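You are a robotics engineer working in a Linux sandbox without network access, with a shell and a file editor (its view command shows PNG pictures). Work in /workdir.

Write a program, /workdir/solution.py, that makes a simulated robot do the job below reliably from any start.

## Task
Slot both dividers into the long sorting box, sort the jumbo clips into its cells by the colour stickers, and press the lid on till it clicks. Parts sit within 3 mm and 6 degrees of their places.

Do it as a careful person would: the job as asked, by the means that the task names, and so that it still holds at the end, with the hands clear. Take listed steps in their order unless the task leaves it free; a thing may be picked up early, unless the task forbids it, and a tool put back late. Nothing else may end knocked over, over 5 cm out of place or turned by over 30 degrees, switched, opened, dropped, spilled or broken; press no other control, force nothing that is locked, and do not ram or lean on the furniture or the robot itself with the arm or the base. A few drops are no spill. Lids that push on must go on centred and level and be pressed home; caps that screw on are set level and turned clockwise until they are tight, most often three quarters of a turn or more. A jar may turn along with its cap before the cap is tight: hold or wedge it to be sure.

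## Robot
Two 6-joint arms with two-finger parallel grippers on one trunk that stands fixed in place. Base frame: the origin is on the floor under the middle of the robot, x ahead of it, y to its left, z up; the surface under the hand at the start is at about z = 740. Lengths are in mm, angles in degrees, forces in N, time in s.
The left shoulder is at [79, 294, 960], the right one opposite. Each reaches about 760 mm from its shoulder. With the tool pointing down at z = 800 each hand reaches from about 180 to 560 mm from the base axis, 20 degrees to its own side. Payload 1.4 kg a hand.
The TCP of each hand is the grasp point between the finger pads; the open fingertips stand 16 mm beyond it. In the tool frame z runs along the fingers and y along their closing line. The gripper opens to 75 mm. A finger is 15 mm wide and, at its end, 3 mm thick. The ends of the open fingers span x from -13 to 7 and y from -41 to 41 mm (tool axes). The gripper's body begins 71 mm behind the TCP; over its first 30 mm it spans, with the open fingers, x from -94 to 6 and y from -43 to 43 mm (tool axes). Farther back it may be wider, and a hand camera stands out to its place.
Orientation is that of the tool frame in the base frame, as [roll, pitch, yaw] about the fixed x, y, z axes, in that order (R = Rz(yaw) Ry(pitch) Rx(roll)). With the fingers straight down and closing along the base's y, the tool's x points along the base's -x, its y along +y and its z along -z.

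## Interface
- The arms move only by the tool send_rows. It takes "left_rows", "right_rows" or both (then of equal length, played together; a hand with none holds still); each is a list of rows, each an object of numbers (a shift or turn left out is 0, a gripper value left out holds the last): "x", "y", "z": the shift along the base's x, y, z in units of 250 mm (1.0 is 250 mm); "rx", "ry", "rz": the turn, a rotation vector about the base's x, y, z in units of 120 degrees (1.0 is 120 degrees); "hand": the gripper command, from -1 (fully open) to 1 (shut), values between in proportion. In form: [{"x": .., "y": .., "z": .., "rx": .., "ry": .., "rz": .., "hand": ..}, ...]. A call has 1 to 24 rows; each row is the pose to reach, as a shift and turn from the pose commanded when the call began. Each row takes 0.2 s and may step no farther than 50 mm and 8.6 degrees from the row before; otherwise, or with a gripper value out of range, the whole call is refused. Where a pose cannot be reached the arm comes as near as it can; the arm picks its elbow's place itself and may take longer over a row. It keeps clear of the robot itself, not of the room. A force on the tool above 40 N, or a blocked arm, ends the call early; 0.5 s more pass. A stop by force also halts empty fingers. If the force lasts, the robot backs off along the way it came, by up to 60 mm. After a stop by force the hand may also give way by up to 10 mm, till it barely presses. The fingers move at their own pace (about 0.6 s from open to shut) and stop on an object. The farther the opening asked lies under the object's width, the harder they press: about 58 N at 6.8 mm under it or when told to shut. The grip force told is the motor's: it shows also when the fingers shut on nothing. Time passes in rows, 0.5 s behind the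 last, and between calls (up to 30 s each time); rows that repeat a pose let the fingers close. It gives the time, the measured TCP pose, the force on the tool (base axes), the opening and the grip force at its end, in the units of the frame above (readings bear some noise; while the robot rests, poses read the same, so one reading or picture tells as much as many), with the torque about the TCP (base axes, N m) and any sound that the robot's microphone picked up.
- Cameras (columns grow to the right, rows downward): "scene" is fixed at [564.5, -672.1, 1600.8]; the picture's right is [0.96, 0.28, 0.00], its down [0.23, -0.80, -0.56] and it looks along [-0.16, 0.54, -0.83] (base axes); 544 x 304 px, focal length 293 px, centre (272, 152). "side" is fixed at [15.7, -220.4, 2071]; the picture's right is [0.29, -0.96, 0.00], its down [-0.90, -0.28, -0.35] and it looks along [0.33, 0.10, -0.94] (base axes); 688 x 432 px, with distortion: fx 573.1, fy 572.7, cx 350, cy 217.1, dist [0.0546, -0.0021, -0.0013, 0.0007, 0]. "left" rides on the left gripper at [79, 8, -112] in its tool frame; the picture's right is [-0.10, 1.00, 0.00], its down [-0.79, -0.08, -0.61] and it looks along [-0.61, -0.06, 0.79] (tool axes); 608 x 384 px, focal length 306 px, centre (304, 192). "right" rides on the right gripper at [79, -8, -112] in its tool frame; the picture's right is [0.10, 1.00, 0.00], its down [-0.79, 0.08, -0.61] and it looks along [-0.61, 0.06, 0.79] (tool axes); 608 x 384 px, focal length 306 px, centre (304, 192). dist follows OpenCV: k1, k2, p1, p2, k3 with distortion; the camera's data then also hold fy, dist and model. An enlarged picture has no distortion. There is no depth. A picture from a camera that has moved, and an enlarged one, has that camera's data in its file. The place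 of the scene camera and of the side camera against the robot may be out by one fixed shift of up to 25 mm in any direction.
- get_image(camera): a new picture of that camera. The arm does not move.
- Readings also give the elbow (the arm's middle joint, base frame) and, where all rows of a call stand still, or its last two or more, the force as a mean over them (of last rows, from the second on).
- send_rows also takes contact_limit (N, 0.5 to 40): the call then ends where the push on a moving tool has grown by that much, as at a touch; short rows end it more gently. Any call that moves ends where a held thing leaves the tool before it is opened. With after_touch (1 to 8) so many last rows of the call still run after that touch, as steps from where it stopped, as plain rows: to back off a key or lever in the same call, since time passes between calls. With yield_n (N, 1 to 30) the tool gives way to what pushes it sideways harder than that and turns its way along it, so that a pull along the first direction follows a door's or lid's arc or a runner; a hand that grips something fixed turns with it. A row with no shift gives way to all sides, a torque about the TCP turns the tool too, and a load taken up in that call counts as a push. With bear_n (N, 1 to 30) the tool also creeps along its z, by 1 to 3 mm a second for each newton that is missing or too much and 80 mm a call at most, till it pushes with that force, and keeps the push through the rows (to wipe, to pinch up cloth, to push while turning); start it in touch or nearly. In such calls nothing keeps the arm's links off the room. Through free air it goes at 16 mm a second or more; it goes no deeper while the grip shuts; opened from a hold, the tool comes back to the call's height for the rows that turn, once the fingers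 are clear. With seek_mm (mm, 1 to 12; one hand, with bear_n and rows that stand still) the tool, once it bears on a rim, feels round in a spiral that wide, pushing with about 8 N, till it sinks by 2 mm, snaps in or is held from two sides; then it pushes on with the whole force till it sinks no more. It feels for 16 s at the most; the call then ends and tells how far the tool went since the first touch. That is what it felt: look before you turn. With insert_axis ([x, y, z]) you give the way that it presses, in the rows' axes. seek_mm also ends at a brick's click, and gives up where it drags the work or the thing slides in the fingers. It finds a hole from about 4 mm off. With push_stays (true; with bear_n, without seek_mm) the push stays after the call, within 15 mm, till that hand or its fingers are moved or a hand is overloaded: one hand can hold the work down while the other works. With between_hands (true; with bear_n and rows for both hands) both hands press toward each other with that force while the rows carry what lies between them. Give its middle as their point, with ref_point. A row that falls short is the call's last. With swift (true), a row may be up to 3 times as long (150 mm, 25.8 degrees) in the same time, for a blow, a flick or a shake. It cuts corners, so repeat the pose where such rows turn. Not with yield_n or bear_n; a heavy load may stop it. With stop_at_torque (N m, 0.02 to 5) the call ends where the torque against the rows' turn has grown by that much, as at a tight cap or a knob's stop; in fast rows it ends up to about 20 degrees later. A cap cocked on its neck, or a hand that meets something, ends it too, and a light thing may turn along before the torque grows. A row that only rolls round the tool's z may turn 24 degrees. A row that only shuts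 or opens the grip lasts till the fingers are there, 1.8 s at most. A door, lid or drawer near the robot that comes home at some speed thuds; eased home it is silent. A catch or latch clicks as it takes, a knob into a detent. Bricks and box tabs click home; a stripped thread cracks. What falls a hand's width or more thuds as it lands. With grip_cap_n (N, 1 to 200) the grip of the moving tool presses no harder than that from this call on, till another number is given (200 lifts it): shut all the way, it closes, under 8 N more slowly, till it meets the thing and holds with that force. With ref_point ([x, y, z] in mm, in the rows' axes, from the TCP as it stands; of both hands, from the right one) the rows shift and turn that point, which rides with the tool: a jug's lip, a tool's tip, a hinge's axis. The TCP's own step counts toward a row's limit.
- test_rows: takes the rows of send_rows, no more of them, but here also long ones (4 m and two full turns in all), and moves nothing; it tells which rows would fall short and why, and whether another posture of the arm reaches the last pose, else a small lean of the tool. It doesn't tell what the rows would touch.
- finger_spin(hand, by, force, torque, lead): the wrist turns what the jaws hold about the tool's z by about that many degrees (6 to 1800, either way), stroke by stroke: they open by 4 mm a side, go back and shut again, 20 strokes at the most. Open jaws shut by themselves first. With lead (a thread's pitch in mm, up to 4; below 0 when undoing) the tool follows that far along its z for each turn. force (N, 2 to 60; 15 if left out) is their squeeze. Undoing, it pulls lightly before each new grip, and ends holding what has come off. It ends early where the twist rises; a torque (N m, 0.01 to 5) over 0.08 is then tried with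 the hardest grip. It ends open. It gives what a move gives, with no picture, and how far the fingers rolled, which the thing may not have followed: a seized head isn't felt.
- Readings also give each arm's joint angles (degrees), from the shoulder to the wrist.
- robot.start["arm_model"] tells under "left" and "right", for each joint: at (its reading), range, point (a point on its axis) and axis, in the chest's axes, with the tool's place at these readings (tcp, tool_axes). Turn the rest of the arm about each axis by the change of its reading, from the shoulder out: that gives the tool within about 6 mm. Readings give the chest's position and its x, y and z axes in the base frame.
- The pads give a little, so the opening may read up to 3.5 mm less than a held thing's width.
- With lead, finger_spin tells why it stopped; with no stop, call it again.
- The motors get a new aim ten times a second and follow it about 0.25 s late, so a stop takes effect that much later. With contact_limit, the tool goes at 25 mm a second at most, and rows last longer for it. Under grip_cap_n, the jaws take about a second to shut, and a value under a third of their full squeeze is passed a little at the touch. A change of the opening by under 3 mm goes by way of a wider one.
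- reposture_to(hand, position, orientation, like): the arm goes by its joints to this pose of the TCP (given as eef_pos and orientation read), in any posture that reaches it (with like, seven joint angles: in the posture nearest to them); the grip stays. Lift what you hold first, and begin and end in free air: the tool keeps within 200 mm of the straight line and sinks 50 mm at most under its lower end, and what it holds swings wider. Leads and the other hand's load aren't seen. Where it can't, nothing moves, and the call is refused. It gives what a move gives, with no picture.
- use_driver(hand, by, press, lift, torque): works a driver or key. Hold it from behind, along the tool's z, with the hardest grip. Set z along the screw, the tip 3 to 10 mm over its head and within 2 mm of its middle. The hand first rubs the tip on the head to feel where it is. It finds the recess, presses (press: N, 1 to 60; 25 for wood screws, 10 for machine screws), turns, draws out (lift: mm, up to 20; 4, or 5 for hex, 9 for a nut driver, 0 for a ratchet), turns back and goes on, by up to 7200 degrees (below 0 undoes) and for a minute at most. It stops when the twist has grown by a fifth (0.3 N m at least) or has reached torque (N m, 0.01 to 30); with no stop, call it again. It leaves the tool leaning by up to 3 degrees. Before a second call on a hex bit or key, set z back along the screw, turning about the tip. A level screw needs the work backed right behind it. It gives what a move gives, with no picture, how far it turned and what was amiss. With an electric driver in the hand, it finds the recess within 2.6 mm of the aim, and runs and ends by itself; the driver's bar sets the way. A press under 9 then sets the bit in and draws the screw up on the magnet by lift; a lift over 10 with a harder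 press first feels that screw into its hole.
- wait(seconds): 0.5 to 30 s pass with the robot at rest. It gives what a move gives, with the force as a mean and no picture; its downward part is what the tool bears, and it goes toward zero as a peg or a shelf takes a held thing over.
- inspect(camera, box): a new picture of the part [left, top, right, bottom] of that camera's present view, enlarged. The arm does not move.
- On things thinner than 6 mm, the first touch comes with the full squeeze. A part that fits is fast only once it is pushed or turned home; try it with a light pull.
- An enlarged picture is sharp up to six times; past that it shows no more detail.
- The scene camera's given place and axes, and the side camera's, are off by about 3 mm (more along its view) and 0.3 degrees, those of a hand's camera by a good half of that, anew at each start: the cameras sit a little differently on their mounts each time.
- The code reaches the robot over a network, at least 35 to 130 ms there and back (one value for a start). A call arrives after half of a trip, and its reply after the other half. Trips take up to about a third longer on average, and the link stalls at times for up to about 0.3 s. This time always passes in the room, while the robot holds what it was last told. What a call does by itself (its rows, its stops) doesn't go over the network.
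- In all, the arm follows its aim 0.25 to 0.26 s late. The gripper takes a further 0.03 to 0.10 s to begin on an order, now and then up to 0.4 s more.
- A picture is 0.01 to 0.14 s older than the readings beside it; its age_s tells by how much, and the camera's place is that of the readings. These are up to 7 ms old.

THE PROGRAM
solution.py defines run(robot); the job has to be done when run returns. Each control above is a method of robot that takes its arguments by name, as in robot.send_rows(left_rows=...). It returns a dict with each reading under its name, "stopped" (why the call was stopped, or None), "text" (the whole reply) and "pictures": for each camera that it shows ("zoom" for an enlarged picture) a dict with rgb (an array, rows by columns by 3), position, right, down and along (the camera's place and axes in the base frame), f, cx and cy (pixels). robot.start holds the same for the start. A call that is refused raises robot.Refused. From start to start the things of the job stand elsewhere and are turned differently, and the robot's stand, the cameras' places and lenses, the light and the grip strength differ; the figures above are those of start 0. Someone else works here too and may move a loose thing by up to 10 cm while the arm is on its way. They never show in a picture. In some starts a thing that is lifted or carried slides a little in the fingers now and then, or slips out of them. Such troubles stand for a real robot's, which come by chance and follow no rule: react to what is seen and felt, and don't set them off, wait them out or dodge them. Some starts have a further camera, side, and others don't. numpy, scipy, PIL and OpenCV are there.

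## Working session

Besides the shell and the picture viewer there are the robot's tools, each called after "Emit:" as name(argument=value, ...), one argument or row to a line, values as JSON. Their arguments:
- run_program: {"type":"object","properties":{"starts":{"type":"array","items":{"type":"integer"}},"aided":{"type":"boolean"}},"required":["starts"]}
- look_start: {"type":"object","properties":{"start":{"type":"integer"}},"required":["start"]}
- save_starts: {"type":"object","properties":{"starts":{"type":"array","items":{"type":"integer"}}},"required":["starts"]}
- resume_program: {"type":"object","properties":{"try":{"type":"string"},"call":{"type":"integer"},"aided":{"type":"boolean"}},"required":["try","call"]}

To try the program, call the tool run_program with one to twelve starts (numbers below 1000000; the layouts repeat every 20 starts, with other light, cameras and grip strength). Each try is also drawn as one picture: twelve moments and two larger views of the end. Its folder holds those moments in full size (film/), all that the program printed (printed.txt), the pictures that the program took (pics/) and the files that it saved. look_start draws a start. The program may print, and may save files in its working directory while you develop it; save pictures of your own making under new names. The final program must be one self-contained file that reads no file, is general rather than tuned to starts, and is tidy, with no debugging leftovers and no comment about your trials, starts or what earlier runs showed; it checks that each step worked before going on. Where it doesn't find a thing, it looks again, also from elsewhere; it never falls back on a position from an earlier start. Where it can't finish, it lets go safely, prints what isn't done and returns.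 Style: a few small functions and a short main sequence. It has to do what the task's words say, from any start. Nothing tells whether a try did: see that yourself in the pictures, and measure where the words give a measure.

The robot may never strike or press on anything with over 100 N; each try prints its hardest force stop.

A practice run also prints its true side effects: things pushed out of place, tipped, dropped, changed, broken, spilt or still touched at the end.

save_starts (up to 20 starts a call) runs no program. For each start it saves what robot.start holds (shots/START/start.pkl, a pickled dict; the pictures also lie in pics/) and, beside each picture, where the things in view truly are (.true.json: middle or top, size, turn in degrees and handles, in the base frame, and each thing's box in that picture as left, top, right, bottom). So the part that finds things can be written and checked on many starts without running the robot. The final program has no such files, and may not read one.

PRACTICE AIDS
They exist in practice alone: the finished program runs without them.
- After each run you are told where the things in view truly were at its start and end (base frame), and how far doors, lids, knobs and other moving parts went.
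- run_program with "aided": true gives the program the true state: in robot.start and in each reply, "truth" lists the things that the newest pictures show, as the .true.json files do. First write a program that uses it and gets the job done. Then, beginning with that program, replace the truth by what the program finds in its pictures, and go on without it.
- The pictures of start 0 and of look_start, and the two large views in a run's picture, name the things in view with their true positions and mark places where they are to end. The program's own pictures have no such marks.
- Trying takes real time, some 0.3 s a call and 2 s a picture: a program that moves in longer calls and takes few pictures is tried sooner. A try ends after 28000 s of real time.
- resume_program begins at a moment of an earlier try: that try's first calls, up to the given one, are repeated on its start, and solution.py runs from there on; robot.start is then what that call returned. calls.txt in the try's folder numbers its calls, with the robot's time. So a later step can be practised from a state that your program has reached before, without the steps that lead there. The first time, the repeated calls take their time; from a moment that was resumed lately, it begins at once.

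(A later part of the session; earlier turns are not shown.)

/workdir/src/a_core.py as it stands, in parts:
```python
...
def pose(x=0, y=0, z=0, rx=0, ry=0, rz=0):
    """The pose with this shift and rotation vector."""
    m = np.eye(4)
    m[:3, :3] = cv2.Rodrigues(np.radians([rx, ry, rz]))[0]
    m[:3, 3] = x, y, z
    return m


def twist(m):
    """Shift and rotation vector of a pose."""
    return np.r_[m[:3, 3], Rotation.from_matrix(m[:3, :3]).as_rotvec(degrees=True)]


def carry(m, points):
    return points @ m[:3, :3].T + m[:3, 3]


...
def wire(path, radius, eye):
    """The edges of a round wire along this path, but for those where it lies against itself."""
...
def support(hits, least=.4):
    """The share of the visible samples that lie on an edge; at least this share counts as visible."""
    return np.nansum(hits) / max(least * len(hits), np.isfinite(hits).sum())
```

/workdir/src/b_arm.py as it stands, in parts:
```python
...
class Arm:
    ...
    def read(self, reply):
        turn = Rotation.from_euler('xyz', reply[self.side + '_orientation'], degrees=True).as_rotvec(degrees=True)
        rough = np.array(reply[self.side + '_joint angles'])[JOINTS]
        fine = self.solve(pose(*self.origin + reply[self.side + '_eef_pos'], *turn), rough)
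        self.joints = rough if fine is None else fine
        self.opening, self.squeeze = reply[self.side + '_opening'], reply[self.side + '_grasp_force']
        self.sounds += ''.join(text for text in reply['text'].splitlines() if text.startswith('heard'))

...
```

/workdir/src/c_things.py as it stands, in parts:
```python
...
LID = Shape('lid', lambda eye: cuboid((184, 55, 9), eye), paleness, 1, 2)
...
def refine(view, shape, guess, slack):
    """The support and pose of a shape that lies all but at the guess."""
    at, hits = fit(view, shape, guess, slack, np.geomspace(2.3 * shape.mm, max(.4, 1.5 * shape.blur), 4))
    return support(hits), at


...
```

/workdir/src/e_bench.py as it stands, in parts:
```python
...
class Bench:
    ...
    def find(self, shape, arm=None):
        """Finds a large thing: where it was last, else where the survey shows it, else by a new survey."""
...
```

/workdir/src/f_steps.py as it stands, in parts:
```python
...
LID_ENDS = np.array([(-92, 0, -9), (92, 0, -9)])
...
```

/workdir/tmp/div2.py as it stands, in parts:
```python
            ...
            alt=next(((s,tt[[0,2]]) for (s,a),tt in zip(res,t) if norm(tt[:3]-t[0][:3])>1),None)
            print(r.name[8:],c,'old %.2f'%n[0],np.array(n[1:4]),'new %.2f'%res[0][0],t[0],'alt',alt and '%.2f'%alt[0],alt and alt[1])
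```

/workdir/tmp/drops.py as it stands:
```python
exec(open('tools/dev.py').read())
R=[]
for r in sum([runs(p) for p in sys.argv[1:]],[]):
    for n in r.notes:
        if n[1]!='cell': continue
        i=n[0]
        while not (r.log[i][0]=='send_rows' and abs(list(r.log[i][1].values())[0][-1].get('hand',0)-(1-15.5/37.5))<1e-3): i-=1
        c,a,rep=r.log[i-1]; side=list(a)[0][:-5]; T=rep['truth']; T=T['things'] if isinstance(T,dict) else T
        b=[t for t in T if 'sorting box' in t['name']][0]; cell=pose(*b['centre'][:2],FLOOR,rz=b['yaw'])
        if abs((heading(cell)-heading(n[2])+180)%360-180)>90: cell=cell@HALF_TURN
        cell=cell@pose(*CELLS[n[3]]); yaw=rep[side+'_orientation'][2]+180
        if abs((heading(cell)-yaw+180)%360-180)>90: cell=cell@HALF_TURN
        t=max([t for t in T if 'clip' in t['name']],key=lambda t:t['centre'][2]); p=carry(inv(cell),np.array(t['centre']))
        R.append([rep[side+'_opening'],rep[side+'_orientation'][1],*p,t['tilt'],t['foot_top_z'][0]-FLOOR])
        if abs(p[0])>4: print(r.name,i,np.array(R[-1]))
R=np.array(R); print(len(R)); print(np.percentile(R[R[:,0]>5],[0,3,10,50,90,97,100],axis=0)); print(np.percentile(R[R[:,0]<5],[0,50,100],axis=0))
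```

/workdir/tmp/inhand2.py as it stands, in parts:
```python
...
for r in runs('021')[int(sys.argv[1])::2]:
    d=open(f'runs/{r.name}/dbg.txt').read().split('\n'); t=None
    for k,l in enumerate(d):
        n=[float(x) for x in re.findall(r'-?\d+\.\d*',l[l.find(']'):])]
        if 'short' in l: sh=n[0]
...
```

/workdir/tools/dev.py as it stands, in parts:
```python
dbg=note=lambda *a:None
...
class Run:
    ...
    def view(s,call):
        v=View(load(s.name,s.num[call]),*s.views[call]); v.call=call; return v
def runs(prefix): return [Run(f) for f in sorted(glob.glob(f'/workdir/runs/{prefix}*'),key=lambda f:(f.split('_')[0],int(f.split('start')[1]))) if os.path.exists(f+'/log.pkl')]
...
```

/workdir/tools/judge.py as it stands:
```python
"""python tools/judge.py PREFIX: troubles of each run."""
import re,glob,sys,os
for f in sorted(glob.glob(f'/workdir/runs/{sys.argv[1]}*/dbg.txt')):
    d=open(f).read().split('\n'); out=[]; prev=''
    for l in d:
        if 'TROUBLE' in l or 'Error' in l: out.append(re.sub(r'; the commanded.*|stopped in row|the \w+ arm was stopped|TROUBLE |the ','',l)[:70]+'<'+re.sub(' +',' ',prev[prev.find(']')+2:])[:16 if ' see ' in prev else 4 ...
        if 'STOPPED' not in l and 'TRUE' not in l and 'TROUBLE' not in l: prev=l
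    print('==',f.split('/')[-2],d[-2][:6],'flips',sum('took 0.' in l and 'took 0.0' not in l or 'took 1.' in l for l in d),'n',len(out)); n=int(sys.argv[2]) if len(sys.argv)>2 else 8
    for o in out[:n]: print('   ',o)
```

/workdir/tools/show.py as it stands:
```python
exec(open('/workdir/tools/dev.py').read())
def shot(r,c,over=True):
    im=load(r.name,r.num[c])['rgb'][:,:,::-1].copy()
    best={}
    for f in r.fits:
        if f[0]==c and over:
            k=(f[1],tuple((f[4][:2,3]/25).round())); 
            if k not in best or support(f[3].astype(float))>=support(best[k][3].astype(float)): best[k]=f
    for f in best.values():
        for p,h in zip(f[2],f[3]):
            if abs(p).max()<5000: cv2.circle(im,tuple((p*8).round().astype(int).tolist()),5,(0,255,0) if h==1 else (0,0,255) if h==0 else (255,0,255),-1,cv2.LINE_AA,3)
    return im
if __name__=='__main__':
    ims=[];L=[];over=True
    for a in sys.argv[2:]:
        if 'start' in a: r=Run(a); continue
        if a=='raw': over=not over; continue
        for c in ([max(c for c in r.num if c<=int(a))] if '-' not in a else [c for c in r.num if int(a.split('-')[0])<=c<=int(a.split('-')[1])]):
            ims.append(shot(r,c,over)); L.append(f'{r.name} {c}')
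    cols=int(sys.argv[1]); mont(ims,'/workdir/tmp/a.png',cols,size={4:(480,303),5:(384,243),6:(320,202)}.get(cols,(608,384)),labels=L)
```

Emit:
run_program(
  starts=[214,216,201,206,202,209,207,212,211,219],
  aided=true,
)

```text
start 214: the program ran to its end; ended at 666 s after 508 calls; force stops 0; side effects: none; picture: runs/022_start214/film.png
truly, at the start (base frame, mm): long sorting box middle [457.0, -159.0, 750.0], turned -86.0 degrees; box divider middle [375.0, -241.0, 755.0], turned -80.0 degrees; box divider middle [384.0, -290.0, 755.0], turned -80.0 degrees; jumbo clip middle [316.0, 121.0, 751.0], turned -73.0 degrees; jumbo clip middle [348.0, 43.0, 751.0], turned 97.0 degrees; jumbo clip middle [361.0, 136.0, 751.0], turned -65.0 degrees; jumbo clip middle [391.0, 57.0, 751.0], turned 128.0 degrees; jumbo clip middle [401.0, 149.0, 751.0], turned -57.0 degrees; jumbo clip middle [431.0, 71.0, 751.0], turned 98.0 degrees; jumbo clip middle [444.0, 164.0, 751.0], turned 113.0 degrees; jumbo clip middle [475.0, 90.0, 751.0], turned -78.0 degrees; jumbo clip middle [488.0, 182.0, 751.0], turned -78.0 degrees; jumbo clip middle [517.0, 102.0, 751.0], turned -78.0 degrees; long box lid middle [514.0, -436.0, 744.0], turned 105.0 degrees; slotted block middle [379.0, -265.0, 747.0], turned -80.0 degrees; ribbed sorting mat middle [417.0, 111.0, 745.0], turned -69.0 degrees
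truly, at the end (base frame, mm): long sorting box middle [450.0, -157.0, 750.0], turned -87.0 degrees; box divider middle [452.0, -187.0, 751.0], turned -87.0 degrees; box divider middle [449.0, -128.0, 751.0], turned 93.0 degrees; jumbo clip middle [440.0, -217.0, 743.0], turned -99.0 degrees; jumbo clip middle [430.0, -98.0, 743.0], turned 97.0 degrees; jumbo clip middle [461.0, -155.0, 743.0], turned -88.0 degrees; jumbo clip middle [437.0, -161.0, 743.0], turned 90.0 degrees; jumbo clip middle [462.0, -217.0, 743.0], turned -92.0 degrees; jumbo clip middle [438.0, -217.0, 744.0], turned 87.0 degrees; jumbo clip middle [435.0, -158.0, 744.0], turned 95.0 degrees; jumbo clip middle [461.0, -156.0, 744.0], turned -87.0 degrees; jumbo clip middle [435.0, -101.0, 744.0], turned -92.0 degrees; jumbo clip middle [464.0, -215.0, 744.0], turned -87.0 degrees; long box lid middle [450.0, -157.0, 758.0], turned -87.0 degrees; slotted block middle [379.0, -265.0, 747.0], turned -80.0 degrees; ribbed sorting mat middle [418.0, 112.0, 745.0], turned -69.0 degrees
The dividers are in, the clips are sorted and the lid has clicked on.

start 216: the program ran to its end; ended at 644 s after 508 calls; force stops 0; side effects: none; picture: runs/022_start216/film.png
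truly, at the start (base frame, mm): long sorting box middle [468.0, -142.0, 750.0], turned -104.0 degrees; box divider middle [491.0, -308.0, 755.0], turned -83.0 degrees; box divider middle [497.0, -358.0, 755.0], turned -83.0 degrees; jumbo clip middle [359.0, 120.0, 751.0], turned -79.0 degrees; jumbo clip middle [383.0, 39.0, 751.0], turned 92.0 degrees; jumbo clip middle [404.0, 131.0, 751.0], turned -70.0 degrees; jumbo clip middle [427.0, 49.0, 751.0], turned 122.0 degrees; jumbo clip middle [446.0, 139.0, 751.0], turned -63.0 degrees; jumbo clip middle [468.0, 60.0, 751.0], turned 92.0 degrees; jumbo clip middle [490.0, 151.0, 751.0], turned 107.0 degrees; jumbo clip middle [514.0, 74.0, 751.0], turned -84.0 degrees; jumbo clip middle [535.0, 164.0, 751.0], turned -83.0 degrees; jumbo clip middle [556.0, 82.0, 751.0], turned -83.0 degrees; long box lid middle [468.0, -456.0, 744.0], turned -2.0 degrees; ribbed sorting mat middle [458.0, 101.0, 745.0], turned -75.0 degrees; slotted block middle [494.0, -333.0, 747.0], turned -83.0 degrees
truly, at the end (base frame, mm): long sorting box middle [460.0, -139.0, 750.0], turned -104.0 degrees; box divider middle [453.0, -168.0, 751.0], turned -104.0 degrees; box divider middle [468.0, -111.0, 751.0], turned -104.0 degrees; jumbo clip middle [432.0, -193.0, 743.0], turned -98.0 degrees; jumbo clip middle [469.0, -78.0, 743.0], turned 76.0 degrees; jumbo clip middle [473.0, -142.0, 743.0], turned -106.0 degrees; jumbo clip middle [452.0, -137.0, 743.0], turned 70.0 degrees; jumbo clip middle [460.0, -202.0, 743.0], turned -97.0 degrees; jumbo clip middle [431.0, -193.0, 744.0], turned 76.0 degrees; jumbo clip middle [445.0, -137.0, 744.0], turned 87.0 degrees; jumbo clip middle [473.0, -144.0, 744.0], turned -114.0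 degrees; jumbo clip middle [457.0, -76.0, 743.0], turned -104.0 degrees; jumbo clip middle [464.0, -200.0, 744.0], turned -104.0 degrees; long box lid middle [460.0, -139.0, 758.0], turned 76.0 degrees; slotted block middle [494.0, -332.0, 747.0], turned -83.0 degrees
The dividers are in, the clips are sorted and the lid has clicked on.

start 201: the program ran to its end; ended at 636 s after 475 calls; force stops 0; side effects: none; picture: runs/022_start201/film.png
truly, at the start (base frame, mm): long sorting box middle [510.0, -255.0, 750.0], turned 34.0 degrees; box divider middle [379.0, -335.0, 755.0], turned -94.0 degrees; box divider middle [375.0, -385.0, 755.0], turned -94.0 degrees; jumbo clip middle [392.0, 37.0, 751.0], turned -87.0 degrees; jumbo clip middle [405.0, -46.0, 751.0], turned 84.0 degrees; jumbo clip middle [439.0, 42.0, 751.0], turned -78.0 degrees; jumbo clip middle [451.0, -42.0, 751.0], turned 114.0 degrees; jumbo clip middle [481.0, 45.0, 751.0], turned -71.0 degrees; jumbo clip middle [492.0, -37.0, 751.0], turned 84.0 degrees; jumbo clip middle [526.0, 50.0, 751.0], turned 99.0 degrees; jumbo clip middle [540.0, -30.0, 751.0], turned -92.0 degrees; jumbo clip middle [573.0, 57.0, 751.0], turned -91.0 degrees; jumbo clip middle [583.0, -27.0, 751.0], turned -91.0 degrees; long box lid middle [469.0, -531.0, 744.0], turned -121.0 degrees; slotted block middle [377.0, -360.0, 747.0], turned -94.0 degrees; ribbed sorting mat middle [488.0, 5.0, 745.0], turned -83.0 degrees
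truly, at the end (base frame, mm): long sorting box middle [508.0, -253.0, 750.0], turned 35.0 degrees; box divider middle [533.0, -236.0, 751.0], turned -145.0 degrees; box divider middle [484.0, -270.0, 751.0], turned -145.0 degrees; jumbo clip middle [563.0, -229.0, 743.0], turned -137.0 degrees; jumbo clip middle [467.0, -297.0, 743.0], turned 45.0 degrees; jumbo clip middle [504.0, -245.0, 743.0], turned -142.0 degrees; jumbo clip middle [516.0, -264.0, 743.0], turned 34.0 degrees; jumbo clip middle [550.0, -209.0, 743.0], turned -143.0 degrees; jumbo clip middle [564.0, -230.0, 744.0], turned 34.0 degrees; jumbo clip middle [515.0, -264.0, 744.0], turned 35.0 degrees; jumbo clip middle [505.0, -247.0, 744.0], turned -145.0 degrees; jumbo clip middle [462.0, -293.0, 744.0], turned -145.0 degrees; jumbo clip middle [548.0, -210.0, 744.0], turned -142.0 degrees; long box lid middle [508.0, -253.0, 758.0], turned -145.0 degrees; slotted block middle [377.0, -360.0, 747.0], turned -94.0 degrees
The dividers are in, the clips are sorted and the lid has clicked on.

start 206: the program ran to its end; ended at 769 s after 592 calls; force stops 0; side effects: none; picture: runs/022_start206/film.png
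truly, at the start (base frame, mm): long sorting box middle [516.0, -179.0, 750.0], turned -137.0 degrees; box divider middle [437.0, -327.0, 755.0], turned -113.0 degrees; box divider middle [418.0, -373.0, 755.0], turned -113.0 degrees; jumbo clip middle [416.0, 101.0, 751.0], turned -99.0 degrees; jumbo clip middle [411.0, 17.0, 751.0], turned 71.0 degrees; jumbo clip middle [463.0, 95.0, 751.0], turned -90.0 degrees; jumbo clip middle [456.0, 11.0, 751.0], turned 102.0 degrees; jumbo clip middle [505.0, 89.0, 751.0], turned -83.0 degrees; jumbo clip middle [498.0, 7.0, 751.0], turned 72.0 degrees; jumbo clip middle [550.0, 85.0, 751.0], turned 87.0 degrees; jumbo clip middle [546.0, 4.0, 751.0], turned -104.0 degrees; jumbo clip middle [597.0, 82.0, 751.0], turned -103.0 degrees; jumbo clip middle [589.0, -3.0, 751.0], turned -104.0 degrees; long box lid middle [577.0, -385.0, 744.0], turned -83.0 degrees; slotted block middle [428.0, -350.0, 747.0], turned -113.0 degrees; ribbed sorting mat middle [503.0, 49.0, 745.0], turned -95.0 degrees
truly, at the end (base frame, mm): long sorting box middle [523.0, -172.0, 750.0], turned -138.0 degrees; box divider middle [502.0, -192.0, 751.0], turned -138.0 degrees; box divider middle [545.0, -152.0, 751.0], turned -137.0 degrees; jumbo clip middle [471.0, -202.0, 744.0], turned -137.0 degrees; jumbo clip middle [560.0, -121.0, 743.0], turned 45.0 degrees; jumbo clip middle [534.0, -183.0, 743.0], turned -138.0 degrees; jumbo clip middle [512.0, -162.0, 743.0], turned 53.0 degrees; jumbo clip middle [488.0, -223.0, 743.0], turned -140.0 degrees; jumbo clip middle [469.0, -201.0, 743.0], turned 45.0 degrees; jumbo clip middle [508.0, -161.0, 744.0], turned 42.0 degrees; jumbo clip middle [531.0, -181.0, 744.0], turned -138.0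 degrees; jumbo clip middle [558.0, -128.0, 744.0], turned 46.0 degrees; jumbo clip middle [486.0, -222.0, 744.0], turned -138.0 degrees; long box lid middle [523.0, -172.0, 758.0], turned 42.0 degrees; slotted block middle [427.0, -351.0, 747.0], turned -113.0 degrees
The dividers are in, the clips are sorted and the lid has clicked on.

start 202: the program ran to its end; ended at 760 s after 561 calls; force stops 0; side effects: none; picture: runs/022_start202/film.png
truly, at the start (base frame, mm): long sorting box middle [273.0, -147.0, 750.0], turned 52.0 degrees; box divider middle [315.0, -279.0, 755.0], turned -85.0 degrees; box divider middle [319.0, -329.0, 755.0], turned -85.0 degrees; jumbo clip middle [204.0, 121.0, 751.0], turned -96.0 degrees; jumbo clip middle [203.0, 37.0, 751.0], turned 74.0 degrees; jumbo clip middle [251.0, 118.0, 751.0], turned -88.0 degrees; jumbo clip middle [249.0, 34.0, 751.0], turned 105.0 degrees; jumbo clip middle [293.0, 114.0, 751.0], turned -80.0 degrees; jumbo clip middle [291.0, 31.0, 751.0], turned 75.0 degrees; jumbo clip middle [339.0, 111.0, 751.0], turned 89.0 degrees; jumbo clip middle [339.0, 31.0, 751.0], turned -101.0 degrees; jumbo clip middle [386.0, 110.0, 751.0], turned -101.0 degrees; jumbo clip middle [381.0, 26.0, 751.0], turned -101.0 degrees; long box lid middle [273.0, -483.0, 744.0], turned 86.0 degrees; ribbed sorting mat middle [294.0, 73.0, 745.0], turned -92.0 degrees; slotted block middle [317.0, -304.0, 747.0], turned -85.0 degrees
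truly, at the end (base frame, mm): long sorting box middle [271.0, -142.0, 750.0], turned 53.0 degrees; box divider middle [289.0, -118.0, 751.0], turned -127.0 degrees; box divider middle [254.0, -166.0, 751.0], turned 53.0 degrees; jumbo clip middle [313.0, -99.0, 744.0], turned -124.0 degrees; jumbo clip middle [250.0, -202.0, 744.0], turned 53.0 degrees; jumbo clip middle [261.0, -136.0, 744.0], turned -142.0 degrees; jumbo clip middle [284.0, -153.0, 743.0], turned 59.0 degrees; jumbo clip middle [300.0, -91.0, 744.0], turned -127.0 degrees; jumbo clip middle [315.0, -102.0, 743.0], turned 55.0 degrees; jumbo clip middle [276.0, -149.0, 744.0], turned 57.0 degrees; jumbo clip middle [260.0, -134.0, 743.0], turned -118.0 degrees; jumbo clip middle [245.0, -197.0, 743.0], turned -125.0 degrees; jumbo clip middle [298.0, -89.0, 743.0], turned -126.0 degrees; long box lid middle [271.0, -142.0, 758.0], turned -127.0 degrees; slotted block middle [317.0, -304.0, 747.0], turned -85.0 degrees
The dividers are in, the clips are sorted and the lid has clicked on.

start 209: the program ran to its end; ended at 697 s after 541 calls; force stops 0; side effects: none; picture: runs/022_start209/film.png
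truly, at the start (base frame, mm): long sorting box middle [403.0, -57.0, 750.0], turned 85.0 degrees; box divider middle [299.0, -201.0, 755.0], turned -85.0 degrees; box divider middle [304.0, -251.0, 755.0], turned -85.0 degrees; jumbo clip middle [260.0, 250.0, 751.0], turned -98.0 degrees; jumbo clip middle [255.0, 165.0, 751.0], turned 72.0 degrees; jumbo clip middle [306.0, 245.0, 751.0], turned -90.0 degrees; jumbo clip middle [300.0, 160.0, 751.0], turned 103.0 degrees; jumbo clip middle [348.0, 239.0, 751.0], turned -83.0 degrees; jumbo clip middle [342.0, 156.0, 751.0], turned 73.0 degrees; jumbo clip middle [393.0, 235.0, 751.0], turned 87.0 degrees; jumbo clip middle [390.0, 154.0, 751.0], turned -103.0 degrees; jumbo clip middle [441.0, 232.0, 751.0], turned -103.0 degrees; jumbo clip middle [433.0, 148.0, 751.0], turned -103.0 degrees; long box lid middle [405.0, -313.0, 744.0], turned -74.0 degrees; ribbed sorting mat middle [347.0, 198.0, 745.0], turned -95.0 degrees; slotted block middle [301.0, -225.0, 747.0], turned -85.0 degrees
truly, at the end (base frame, mm): long sorting box middle [399.0, -55.0, 750.0], turned 86.0 degrees; box divider middle [402.0, -26.0, 751.0], turned -94.0 degrees; box divider middle [397.0, -85.0, 751.0], turned 86.0 degrees; jumbo clip middle [417.0, 1.0, 744.0], turned 86.0 degrees; jumbo clip middle [411.0, -119.0, 743.0], turned 82.0 degrees; jumbo clip middle [390.0, -55.0, 744.0], turned -93.0 degrees; jumbo clip middle [415.0, -54.0, 744.0], turned 85.0 degrees; jumbo clip middle [397.0, 8.0, 744.0], turned -94.0 degrees; jumbo clip middle [417.0, 3.0, 743.0], turned 86.0 degrees; jumbo clip middle [414.0, -55.0, 743.0], turned 98.0 degrees; jumbo clip middle [382.0, -54.0, 743.0], turned -95.0 degrees; jumbo clip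 middle [411.0, -116.0, 744.0], turned 85.0 degrees; jumbo clip middle [391.0, 5.0, 743.0], turned -90.0 degrees; long box lid middle [399.0, -55.0, 758.0], turned 86.0 degrees; slotted block middle [301.0, -225.0, 747.0], turned -85.0 degrees; ribbed sorting mat middle [348.0, 198.0, 745.0], turned -95.0 degrees
The dividers are in, the clips are sorted and the lid has clicked on.

start 207: the program ran to its end; ended at 590 s after 475 calls; force stops 0; side effects: none; picture: runs/022_start207/film.png
truly, at the start (base frame, mm): long sorting box middle [367.0, -241.0, 750.0], turned 25.0 degrees; box divider middle [284.0, -387.0, 755.0], turned -66.0 degrees; box divider middle [304.0, -433.0, 755.0], turned -66.0 degrees; jumbo clip middle [298.0, 34.0, 751.0], turned -95.0 degrees; jumbo clip middle [299.0, -51.0, 751.0], turned 76.0 degrees; jumbo clip middle [344.0, 31.0, 751.0], turned -86.0 degrees; jumbo clip middle [344.0, -53.0, 751.0], turned 106.0 degrees; jumbo clip middle [387.0, 28.0, 751.0], turned -79.0 degrees; jumbo clip middle [386.0, -54.0, 751.0], turned 76.0 degrees; jumbo clip middle [432.0, 27.0, 751.0], turned 91.0 degrees; jumbo clip middle [434.0, -54.0, 751.0], turned -100.0 degrees; jumbo clip middle [480.0, 27.0, 751.0], turned -99.0 degrees; jumbo clip middle [477.0, -57.0, 751.0], turned -99.0 degrees; long box lid middle [380.0, -427.0, 744.0], turned 90.0 degrees; ribbed sorting mat middle [388.0, -12.0, 745.0], turned -91.0 degrees; slotted block middle [294.0, -410.0, 747.0], turned -66.0 degrees
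truly, at the end (base frame, mm): long sorting box middle [368.0, -241.0, 750.0], turned 27.0 degrees; box divider middle [395.0, -227.0, 751.0], turned 26.0 degrees; box divider middle [341.0, -254.0, 751.0], turned 27.0 degrees; jumbo clip middle [429.0, -224.0, 743.0], turned -139.0 degrees; jumbo clip middle [320.0, -278.0, 743.0], turned 27.0 degrees; jumbo clip middle [364.0, -229.0, 743.0], turned -147.0 degrees; jumbo clip middle [371.0, -250.0, 743.0], turned 32.0 degrees; jumbo clip middle [418.0, -205.0, 743.0], turned -143.0 degrees; jumbo clip middle [430.0, -226.0, 744.0], turned 18.0 degrees; jumbo clip middle [373.0, -251.0, 744.0], turned 11.0 degrees; jumbo clip middle [364.0, -233.0, 744.0], turned -147.0 degrees; jumbo clip middle [320.0, -278.0, 744.0], turned -154.0 degrees; jumbo clip middle [421.0, -206.0, 744.0], turned -154.0 degrees; long box lid middle [368.0, -241.0, 758.0], turned -153.0 degrees; slotted block middle [294.0, -410.0, 747.0], turned -66.0 degrees
The dividers are in, the clips are sorted and the lid has clicked on.

start 212: the program ran to its end; ended at 651 s after 473 calls; force stops 0; side effects: none; picture: runs/022_start212/film.png
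truly, at the start (base frame, mm): long sorting box middle [414.0, -110.0, 750.0], turned -27.0 degrees; box divider middle [317.0, -224.0, 755.0], turned -60.0 degrees; box divider middle [342.0, -268.0, 755.0], turned -60.0 degrees; jumbo clip middle [321.0, 186.0, 751.0], turned -106.0 degrees; jumbo clip middle [305.0, 103.0, 751.0], turned 65.0 degrees; jumbo clip middle [366.0, 175.0, 751.0], turned -97.0 degrees; jumbo clip middle [350.0, 93.0, 751.0], turned 95.0 degrees; jumbo clip middle [407.0, 164.0, 751.0], turned -90.0 degrees; jumbo clip middle [390.0, 83.0, 751.0], turned 65.0 degrees; jumbo clip middle [451.0, 154.0, 751.0], turned 80.0 degrees; jumbo clip middle [438.0, 74.0, 751.0], turned -111.0 degrees; jumbo clip middle [498.0, 145.0, 751.0], turned -110.0 degrees; jumbo clip middle [479.0, 63.0, 751.0], turned -110.0 degrees; long box lid middle [406.0, -394.0, 744.0], turned 10.0 degrees; slotted block middle [330.0, -246.0, 747.0], turned -60.0 degrees; ribbed sorting mat middle [400.0, 124.0, 745.0], turned -102.0 degrees
truly, at the end (base frame, mm): long sorting box middle [407.0, -121.0, 750.0], turned -30.0 degrees; box divider middle [433.0, -135.0, 751.0], turned -30.0 degrees; box divider middle [381.0, -105.0, 751.0], turned -30.0 degrees; jumbo clip middle [452.0, -161.0, 744.0], turned 163.0 degrees; jumbo clip middle [351.0, -101.0, 743.0], turned -40.0 degrees; jumbo clip middle [412.0, -110.0, 744.0], turned -29.0 degrees; jumbo clip middle [401.0, -129.0, 743.0], turned -23.0 degrees; jumbo clip middle [408.0, 165.0, 755.0], turned -90.0 degrees; jumbo clip middle [454.0, -158.0, 743.0], turned -38.0 degrees; jumbo clip middle [401.0, -126.0, 744.0], turned 156.0 degrees; jumbo clip middle [411.0, -110.0, 743.0], turned 149.0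 degrees; jumbo clip middle [351.0, -103.0, 744.0], turned 148.0 degrees; jumbo clip middle [464.0, -142.0, 743.0], turned 150.0 degrees; long box lid middle [406.0, -394.0, 744.0], turned 10.0 degrees; slotted block middle [329.0, -245.0, 747.0], turned -60.0 degrees; ribbed sorting mat middle [401.0, 124.0, 745.0], turned -102.0 degrees
Not done: clips, lid (a clip lies out of reach).

start 211: the program ran to its end; ended at 671 s after 492 calls; force stops 0; side effects: none; picture: runs/022_start211/film.png
truly, at the start (base frame, mm): long sorting box middle [449.0, -132.0, 750.0], turned 109.0 degrees; box divider middle [360.0, -302.0, 755.0], turned -84.0 degrees; box divider middle [365.0, -351.0, 755.0], turned -84.0 degrees; jumbo clip middle [373.0, 154.0, 751.0], turned -94.0 degrees; jumbo clip middle [376.0, 69.0, 751.0], turned 77.0 degrees; jumbo clip middle [420.0, 153.0, 751.0], turned -85.0 degrees; jumbo clip middle [421.0, 68.0, 751.0], turned 107.0 degrees; jumbo clip middle [462.0, 150.0, 751.0], turned -78.0 degrees; jumbo clip middle [463.0, 68.0, 751.0], turned 77.0 degrees; jumbo clip middle [508.0, 150.0, 751.0], turned 92.0 degrees; jumbo clip middle [511.0, 69.0, 751.0], turned -99.0 degrees; jumbo clip middle [555.0, 151.0, 751.0], turned -98.0 degrees; jumbo clip middle [554.0, 67.0, 751.0], turned -98.0 degrees; long box lid middle [457.0, -361.0, 744.0], turned 83.0 degrees; slotted block middle [362.0, -326.0, 747.0], turned -84.0 degrees; ribbed sorting mat middle [464.0, 110.0, 745.0], turned -90.0 degrees
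truly, at the end (base frame, mm): long sorting box middle [445.0, -132.0, 750.0], turned 110.0 degrees; box divider middle [435.0, -104.0, 751.0], turned -70.0 degrees; box divider middle [455.0, -160.0, 751.0], turned -70.0 degrees; jumbo clip middle [431.0, -74.0, 744.0], turned -68.0 degrees; jumbo clip middle [479.0, -184.0, 743.0], turned -69.0 degrees; jumbo clip middle [438.0, -132.0, 744.0], turned -70.0 degrees; jumbo clip middle [455.0, -127.0, 743.0], turned 107.0 degrees; jumbo clip middle [415.0, -78.0, 743.0], turned -77.0 degrees; jumbo clip middle [440.0, -70.0, 743.0], turned 113.0 degrees; jumbo clip middle [456.0, -127.0, 744.0], turned 108.0 degrees; jumbo clip middle [437.0, -136.0, 743.0], turned -66.0 degrees; jumbo clip middle [480.0, -183.0, 744.0], turned -71.0 degrees; jumbo clip middle [416.0, -83.0, 744.0], turned -67.0 degrees; long box lid middle [445.0, -132.0, 758.0], turned -70.0 degrees; slotted block middle [362.0, -326.0, 747.0], turned -84.0 degrees
The dividers are in, the clips are sorted and the lid has clicked on.

start 219: the program ran to its end; ended at 602 s after 452 calls; force stops 0; side effects: none; picture: runs/022_start219/film.png
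truly, at the start (base frame, mm): long sorting box middle [328.0, -114.0, 750.0], turned 171.0 degrees; box divider middle [265.0, -274.0, 755.0], turned -66.0 degrees; box divider middle [285.0, -320.0, 755.0], turned -66.0 degrees; jumbo clip middle [255.0, 170.0, 751.0], turned -88.0 degrees; jumbo clip middle [267.0, 86.0, 751.0], turned 83.0 degrees; jumbo clip middle [302.0, 173.0, 751.0], turned -79.0 degrees; jumbo clip middle [312.0, 90.0, 751.0], turned 113.0 degrees; jumbo clip middle [344.0, 176.0, 751.0], turned -72.0 degrees; jumbo clip middle [354.0, 93.0, 751.0], turned 83.0 degrees; jumbo clip middle [389.0, 180.0, 751.0], turned 98.0 degrees; jumbo clip middle [401.0, 100.0, 751.0], turned -93.0 degrees; jumbo clip middle [437.0, 186.0, 751.0], turned -92.0 degrees; jumbo clip middle [444.0, 101.0, 751.0], turned -92.0 degrees; long box lid middle [393.0, -299.0, 744.0], turned 89.0 degrees; ribbed sorting mat middle [351.0, 135.0, 745.0], turned -84.0 degrees; slotted block middle [275.0, -296.0, 747.0], turned -66.0 degrees
truly, at the end (base frame, mm): long sorting box middle [331.0, -109.0, 750.0], turned 172.0 degrees; box divider middle [302.0, -105.0, 751.0], turned -8.0 degrees; box divider middle [361.0, -113.0, 751.0], turned -8.0 degrees; jumbo clip middle [276.0, -90.0, 744.0], turned -7.0 degrees; jumbo clip middle [392.0, -106.0, 743.0], turned -10.0 degrees; jumbo clip middle [328.0, -122.0, 744.0], turned -12.0 degrees; jumbo clip middle [332.0, -102.0, 743.0], turned -9.0 degrees; jumbo clip middle [271.0, -114.0, 743.0], turned -6.0 degrees; jumbo clip middle [275.0, -92.0, 743.0], turned 1.0 degrees; jumbo clip middle [332.0, -98.0, 744.0], turned 172.0 degrees; jumbo clip middle [333.0, -123.0, 743.0], turned -21.0 degrees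; jumbo clip middle [390.0, -107.0, 744.0], turned -9.0 degrees; jumbo clip middle [270.0, -119.0, 744.0], turned -9.0 degrees; long box lid middle [331.0, -109.0, 758.0], turned -8.0 degrees; slotted block middle [275.0, -297.0, 747.0], turned -66.0 degrees; ribbed sorting mat middle [351.0, 135.0, 745.0], turned -84.0 degrees
The dividers are in, the clips are sorted and the lid has clicked on.
```

```bash
cd /workdir; python tools/judge.py 022 6 | grep -v "n 0"; grep -v "see box" runs/022_start212/dbg.txt | grep -B7 -A3 "no hold" | cut -c1-120 | head -30;  grep -v "see box" runs/022_start212/dbg.txt | tail -16 | cut -c1-130; python tmp/drops.py 022 | tail -14
```

```text
== 022_start202 [557]  flips 1 n 2
    [156] a clip lies out of reach<hint 0.95 1 [242.59 39.56]
    [233] a clip lies out of reach<perched 0.46 20.28
== 022_start206 [588]  flips 2 n 3
    [389] a clip lies out of reach<perched 0.47 22.47
    [539] set_lid lid is not where it was<see lid 0.57 [ 0
    [557] set_lid lid does not go over rim<LID 0.88 [ -3.24 -1.34 -12. -3.26 -2.1 -9.21
== 022_start209 [537]  flips 2 n 5
    [189] drop_clip :  8 (right hand): held thing left tool<SOUND heard: thud
    [190] drop_clip right hand has no hold<SOUND heard: thud
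    [191] right hand has no hold<SOUND heard: thud
    [490] set_lid right hand has no hold<took 54.40 19.90
    [491] put_on :  1 (right hand): held thing left tool<took 54.40 19.90
== 022_start212 [468]  flips 0 n 3
    [335] :  1 (left hand): held thing left tool<short 5.90
    [462] take_mat a clip lies out of reach<find mat 0.68 [403.77 131.39 740.55 0.44 -0.
    [465] take_mat a clip lies out of reach<find mat 0.70 [403.92 131.47 741.29 0.55 -0.
[436] see clip 0.59 [ 0.93 -6.51  0.45 -0.07 -0.09  3.25] 748.45
[437] see clip 0.83 [12.36  6.07 -0.6   0.02 -0.   -2.04] 747.40
[437] tint [0.26 0.76]
[437] hint 0.60 2 [609.07  52.64]
[444] see clip 0.37 [-8.71  4.83  0.68 -0.02 -0.02  1.97] 748.68
[445] see clip 0.33 [-6.44 -7.57 -0.7  -0.02 -0.11 -1.97] 747.30
[446] see clip 0.44 [-0.61 -9.15  1.06  0.04 -0.09 -2.57] 749.06
[447] see clip 0.40 [10.46  5.1   3.12 -0.07 -0.14  2.97] 751.12
[450] see clip 0.51 [ 2.91 -0.99  0.06  0.51 -0.05  1.41] 748.06
[451] see clip 0.50 [ 0.15  1.29 -0.6  -0.42 -0.12  1.31] 747.40
[458] see clip 0.44 [-2.19 -2.45 -3.06 -0.69 -0.19  0.65] 744.94
[462] find mat 0.68 [403.77 131.39 740.55   0.44  -0.75 167.7 ]
[462] TROUBLE take_mat a clip lies out of reach
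[465] find mat 0.70 [403.92 131.47 741.29   0.55  -0.56 167.64]
[465] TROUBLE take_mat a clip lies out of reach
[468] find mat 0.70 [404.13 131.04 741.61   0.5   -0.4  167.63]
022_start209 338 [  9.9   24.8  -61.15 -24.83  23.7   17.    20.7 ]
022_start209 338 [   9.9    24.8  -121.    -24.83   23.7    17.     20.7 ]
022_start211 369 [  9.2   26.8  -60.44   0.54  20.7   23.    16.7 ]
022_start219 240 [  9.8    6.3  -58.24  24.46  21.7    1.    20.7 ]
022_start219 240 [  9.8    6.3  -58.24  24.46  21.7    1.    20.7 ]
022_start219 328 [  9.4    6.9  -59.62 -25.94  26.7   24.    22.7 ]
99
[[   8.9     0.2  -121.    -25.94   17.7     0.     16.7 ]
 [   9.2     6.3   -60.43   -3.4    19.7     0.     16.7 ]
 [   9.58   16.    -13.89   -1.27   20.7     1.     18.7 ]
 [   9.9    20.6    -0.14   -0.07   22.7     5.     20.7 ]
 [  10.2    28.12    1.67    1.25   25.7    19.2    22.7 ]
 [  10.41   29.3     2.14    3.18   25.7    24.3    23.7 ]
 [  10.7    29.9     2.85   25.97   26.7    31.     23.7 ]]Traceback (most recent call last):
  File "/workdir/tmp/drops.py", line 16, in <module>
    R=np.array(R); print(len(R)); print(np.percentile(R[R[:,0]>5],[0,3,10,50,90,97,100],axis=0)); print(np.percentile(R[R[:,0]<5],[0,50,100],axis=0))
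                                                                                                        ~~~~~~~~~~~~~^^^^^^^^^^^^^^^^^^^^^^^^^^^^^^^
    return _quantile_unchecked(
        a, q, axis, out, overwrite_input, method, keepdims, weights)
    return _ureduce(a,
                    func=_quantile_ureduce_func,
    ...<5 lines>...
                    overwrite_input=overwrite_input,
                    method=method)
    r = func(a, **kwargs)
    result = _quantile(arr,
                       quantiles=q,
    ...<2 lines>...
                       out=out,
                       weights=wgt)
    slices_having_nans = np.isnan(arr[-1, ...])
                                  ~~~^^^^^^^^^
IndexError: index -1 is out of bounds for axis 0 with size 0
```

```bash
cd /workdir && awk -F'[][]' '($2>=330&&$2<=340)||($2>=420&&$2<=436)' runs/022_start212/dbg.txt | grep -v TRUE | cut -c1-100; python - <<'E'
exec(open('tools/dev.py').read())
r=Run('022_start212')
for i in range(334,339):
    c,a,rep=r.log[i]; T=rep.get('truth'); T=T['things'] if isinstance(T,dict) else T
    if c=='send_rows': print(i,rep.get('left_opening'),rep['left_grasp_force'],[(t['centre'],t['yaw'],t['tilt']) for t in T or [] if 'clip' in t['name'] and abs(t['centre'][0]-408)<9 and t['centre'][1]>150])
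E
awk -F'[][]' '($2>=536&&$2<=575)' runs/022_start206/dbg.txt | grep -v "see box\|miss" | cut -c1-170; rm -f tmp/a.png; python tools/show.py 3 022_start212 437 raw 431 462 raw 022_start206 539 542 557
```

```text
[331] see clip 1.00 [ 1.31 -1.18 -0.62 -0.02  0.23  0.02] 746.70
[333] see clip 1.00 [ 0.34 -0.12 -0.31 -0.03  0.24 -0.21] 746.39
[333] miss [-0.1   0.79 12.69]
[334] short 5.90
[335] STOPPED stopped in row 1 (left hand): the held thing left the tool; the commanded pose is now 
[335] TROUBLE the left arm was stopped: stopped in row 1 (left hand): the held thing left the tool; 
[339] miss [-0.05  0.77  8.88]
[425] see clip 0.39 [ 2.21 -3.1  -1.44 -0.67 -0.31  0.77] 746.56
[427] find box 0.76 [ 410.48 -120.37  742.43   -0.22    0.09  -29.42]
[430] see clip 0.50 [ 1.95  1.   -0.05  0.11 -0.05 -0.7 ] 747.95
[433] see clip 0.43 [ 0.24  1.27 -0.23 -0.07 -0.03 -1.05] 747.77
[436] see clip 0.59 [ 0.93 -6.51  0.45 -0.07 -0.09  3.25] 748.45
334 18.6 0.3 [([408.0, 164.0, 751.0], -90.0, 0)]
335 0.7 42.5 [([403.0, 166.0, 756.0], -90.0, 89)]
336 0.7 42.2 [([401.0, 166.0, 797.0], -90.0, 89)]
337 0.7 42.1 [([407.0, 165.0, 798.0], -91.0, 90)]
338 0.7 42.3 [([405.0, 166.0, 763.0], -91.0, 89)]
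[539] see lid 0.57 [ 0.63 -2.46  4.   -4.11  2.93 -1.82] 799.58
[539] TROUBLE set_lid the lid is not where it was
[543] see lid 0.60 [2.13 0.97 1.24 1.56 2.57 1.05] 796.82
[557] LID 0.88 [ -3.24  -1.34 -12.    -3.26  -2.1   -9.21]
[557] TRUE [('ing box', [518.0, -175.0, 750.0], -138.0, 0, [740.0, 761.0]), ('box lid', [519.0, -176.0, 766.0], 41.0, 2, [759.0, 773.0])]
[557] TROUBLE set_lid the lid does not go over the rim
[561] see lid 0.96 [ 0.92 -0.13 -0.61  0.27  2.   -0.04] 790.83
[571] LID 0.78 [-0.47 -0.22 -7.31 -0.47  0.06 -6.59]
[571] TRUE [('ing box', [518.0, -174.0, 750.0], -138.0, 0, [740.0, 761.0]), ('box lid', [518.0, -173.0, 760.0], 42.0, 0, [755.0, 765.0])]
[575] LID 0.97 [ 0.51 -0.05 -7.24  0.51  0.2  -7.35]
[575] TRUE [('ing box', [518.0, -174.0, 750.0], -138.0, 0, [740.0, 761.0]), ('box lid', [518.0, -174.0, 759.0], 42.0, 0, [755.0, 764.0])]
```

View /workdir/tmp/a.png

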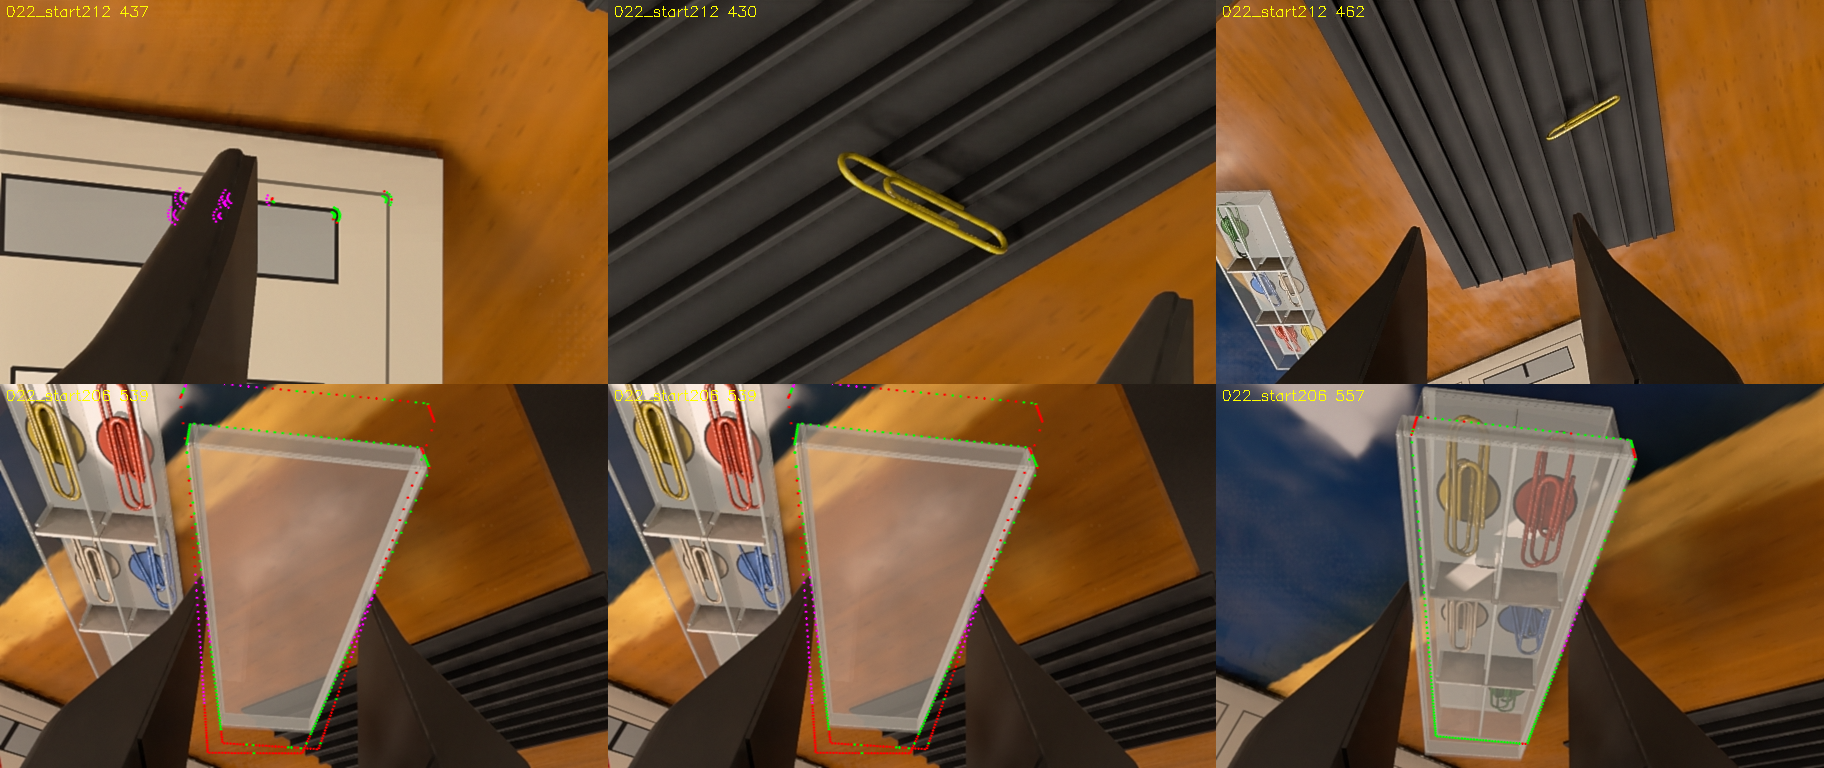

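```bash
cd /workdir
cat > tmp/lid2.py <<'E'
exec(open('tools/dev.py').read())
import re
for r in runs('019')+runs('020')+runs('021')+runs('022'):
    d=open(f'runs/{r.name}/dbg.txt').read().split('\n'); cnt=0
    for k,l in enumerate(d):
        n=[float(x) for x in re.findall(r'-?\d+\.\d*',l[l.find(']'):])]
        if 'see lid' in l and n[-1]>775 and cnt<2:
            cnt+=1; c=int(l[1:l.find(']')]); v=r.view(c)
            F=[f for f in r.fits if f[0]==c and f[1]=='lid']; at=max(F,key=lambda f:support(f[3].astype(float)))[4]
            guess=at@inv(pose(*n[1:7]))
            s,a=max([refine(v,LID,guess@pose(x,0,z,ry=p),(3,.15,3,.5,3,.5)) for x in(0,-4,4) for z in(0,-2.5,2.5) for p in (0,-3,3)],key=first)
            dlt=carry(inv(at)@a,LID_ENDS)-LID_ENDS
            if n[0]<.9 or abs(dlt).max()>.6: print(r.name[9:],c,'old %.2f'%n[0],np.array(n[1:7]).round(1),'new %.2f'%s,twist(inv(guess)@a).round(1))
E
python tmp/lid2.py; cat runs/02[012]*/dbg.txt | grep -A1 "LID " | grep -v '^--' | paste - - | python3 -c "
import sys,re,numpy as np
np.set_printoptions(precision=2,suppress=True)
R=[]
for l in sys.stdin:
    a,b=l.split('TRUE'); n=[float(x) for x in re.findall(r'-?\d+\.\d*',a)]; t=eval(b); R.append(n+[[x for x in t if 'lid' in x[0]][0][1][2]])
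R=np.array(R)
for lo,hi in((757,758),(759,760),(761,763),(764,770)):
    S=R[(R[:,-1]>=lo)&(R[:,-1]<=hi)]; print(lo,hi,len(S)); print(np.percentile(S,[0,50,100],axis=0))
"
```

```text
143 473 old 0.86 [-0.5 -0.4  1.2  0.4  0.3 -0.7] new 0.83 [-0.5 -0.2  1.2  0.2  0.3 -0.7]
143 488 old 0.76 [-0.6 -0.3  1.4 -0.5  0.4 -0.7] new 0.73 [-0.6 -0.1  1.4 -0.3  0.4 -0.6]
162 525 old 0.89 [ 0.4  0.   1.  -0.3 -0.1 -0. ] new 0.89 [ 0.4 -0.   0.9 -0.2 -0.1 -0. ]
180 560 old 0.70 [-0.2 -0.2  0.7 -0.2  0.4 -0.6] new 0.76 [ 3.8 -0.3  0.8 -0.5 -0.5 -0.6]
187 434 old 0.88 [ 0.5 -0.2 -0.2  0.  -0.1 -0.3] new 0.89 [ 0.5 -0.1 -0.2 -0.  -0.1 -0.3]
190 442 old 0.85 [ 0.1  0.   1.8  0.5 -0.6  0.5] new 0.85 [ 0.1  0.   1.8  0.4 -0.6  0.4]
192 460 old 0.83 [ 1.  -0.1  0.6  0.8 -0.3  0. ] new 0.86 [ 1.  -0.1  0.8  0.3 -0.5  0. ]
193 449 old 0.77 [ 0.2 -0.   1.1  0.3 -0.   0.1] new 0.80 [ 0.2 -0.   1.1  0.2 -0.   0.1]
206 539 old 0.57 [ 0.6 -2.5  4.  -4.1  2.9 -1.8] new 0.94 [ 0.8 -0.1 -3.7 -0.2  7.4 -0. ]
206 543 old 0.60 [2.1 1.  1.2 1.6 2.6 1. ] new 0.95 [ 0.9 -0.  -3.7 -0.3  7.4  0. ]
207 445 old 0.74 [-0.1 -0.4  0.7  0.4  0.2 -0.6] new 0.73 [ 0.2 -0.3  0.3  0.2 -0.  -0.7]
757 758 24
[[  0.79  -2.8   -0.31  -9.78  -2.8   -0.31  -9.5  758.  ]
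 [  0.95  -0.32   0.    -8.79  -0.32  -0.01  -8.35 758.  ]
 [  1.     2.28   0.99  -7.73   2.28   1.03  -7.9  758.  ]]
759 760 50
[[  0.71  -2.29  -0.44  -8.15  -2.3   -0.97  -8.11 759.  ]
 [  0.9   -0.03  -0.06  -7.39  -0.03   0.06  -7.1  759.  ]
 [  1.     3.18   0.49  -4.89   3.18   0.57  -5.9  760.  ]]
761 763 1
[[  0.76   0.42  -0.45  -0.72   0.26  -0.56  -8.39 762.  ]
 [  0.76   0.42  -0.45  -0.72   0.26  -0.56  -8.39 762.  ]
 [  0.76   0.42  -0.45  -0.72   0.26  -0.56  -8.39 762.  ]]
764 770 20
[[  0.8   -3.24  -1.34 -12.    -3.26  -2.1   -9.21 765.  ]
 [  0.89  -1.1    0.45  -1.36  -1.1    0.43  -0.91 766.  ]
 [  0.95  -0.13   1.99   0.39  -0.13   2.27   0.15 766.  ]]
```

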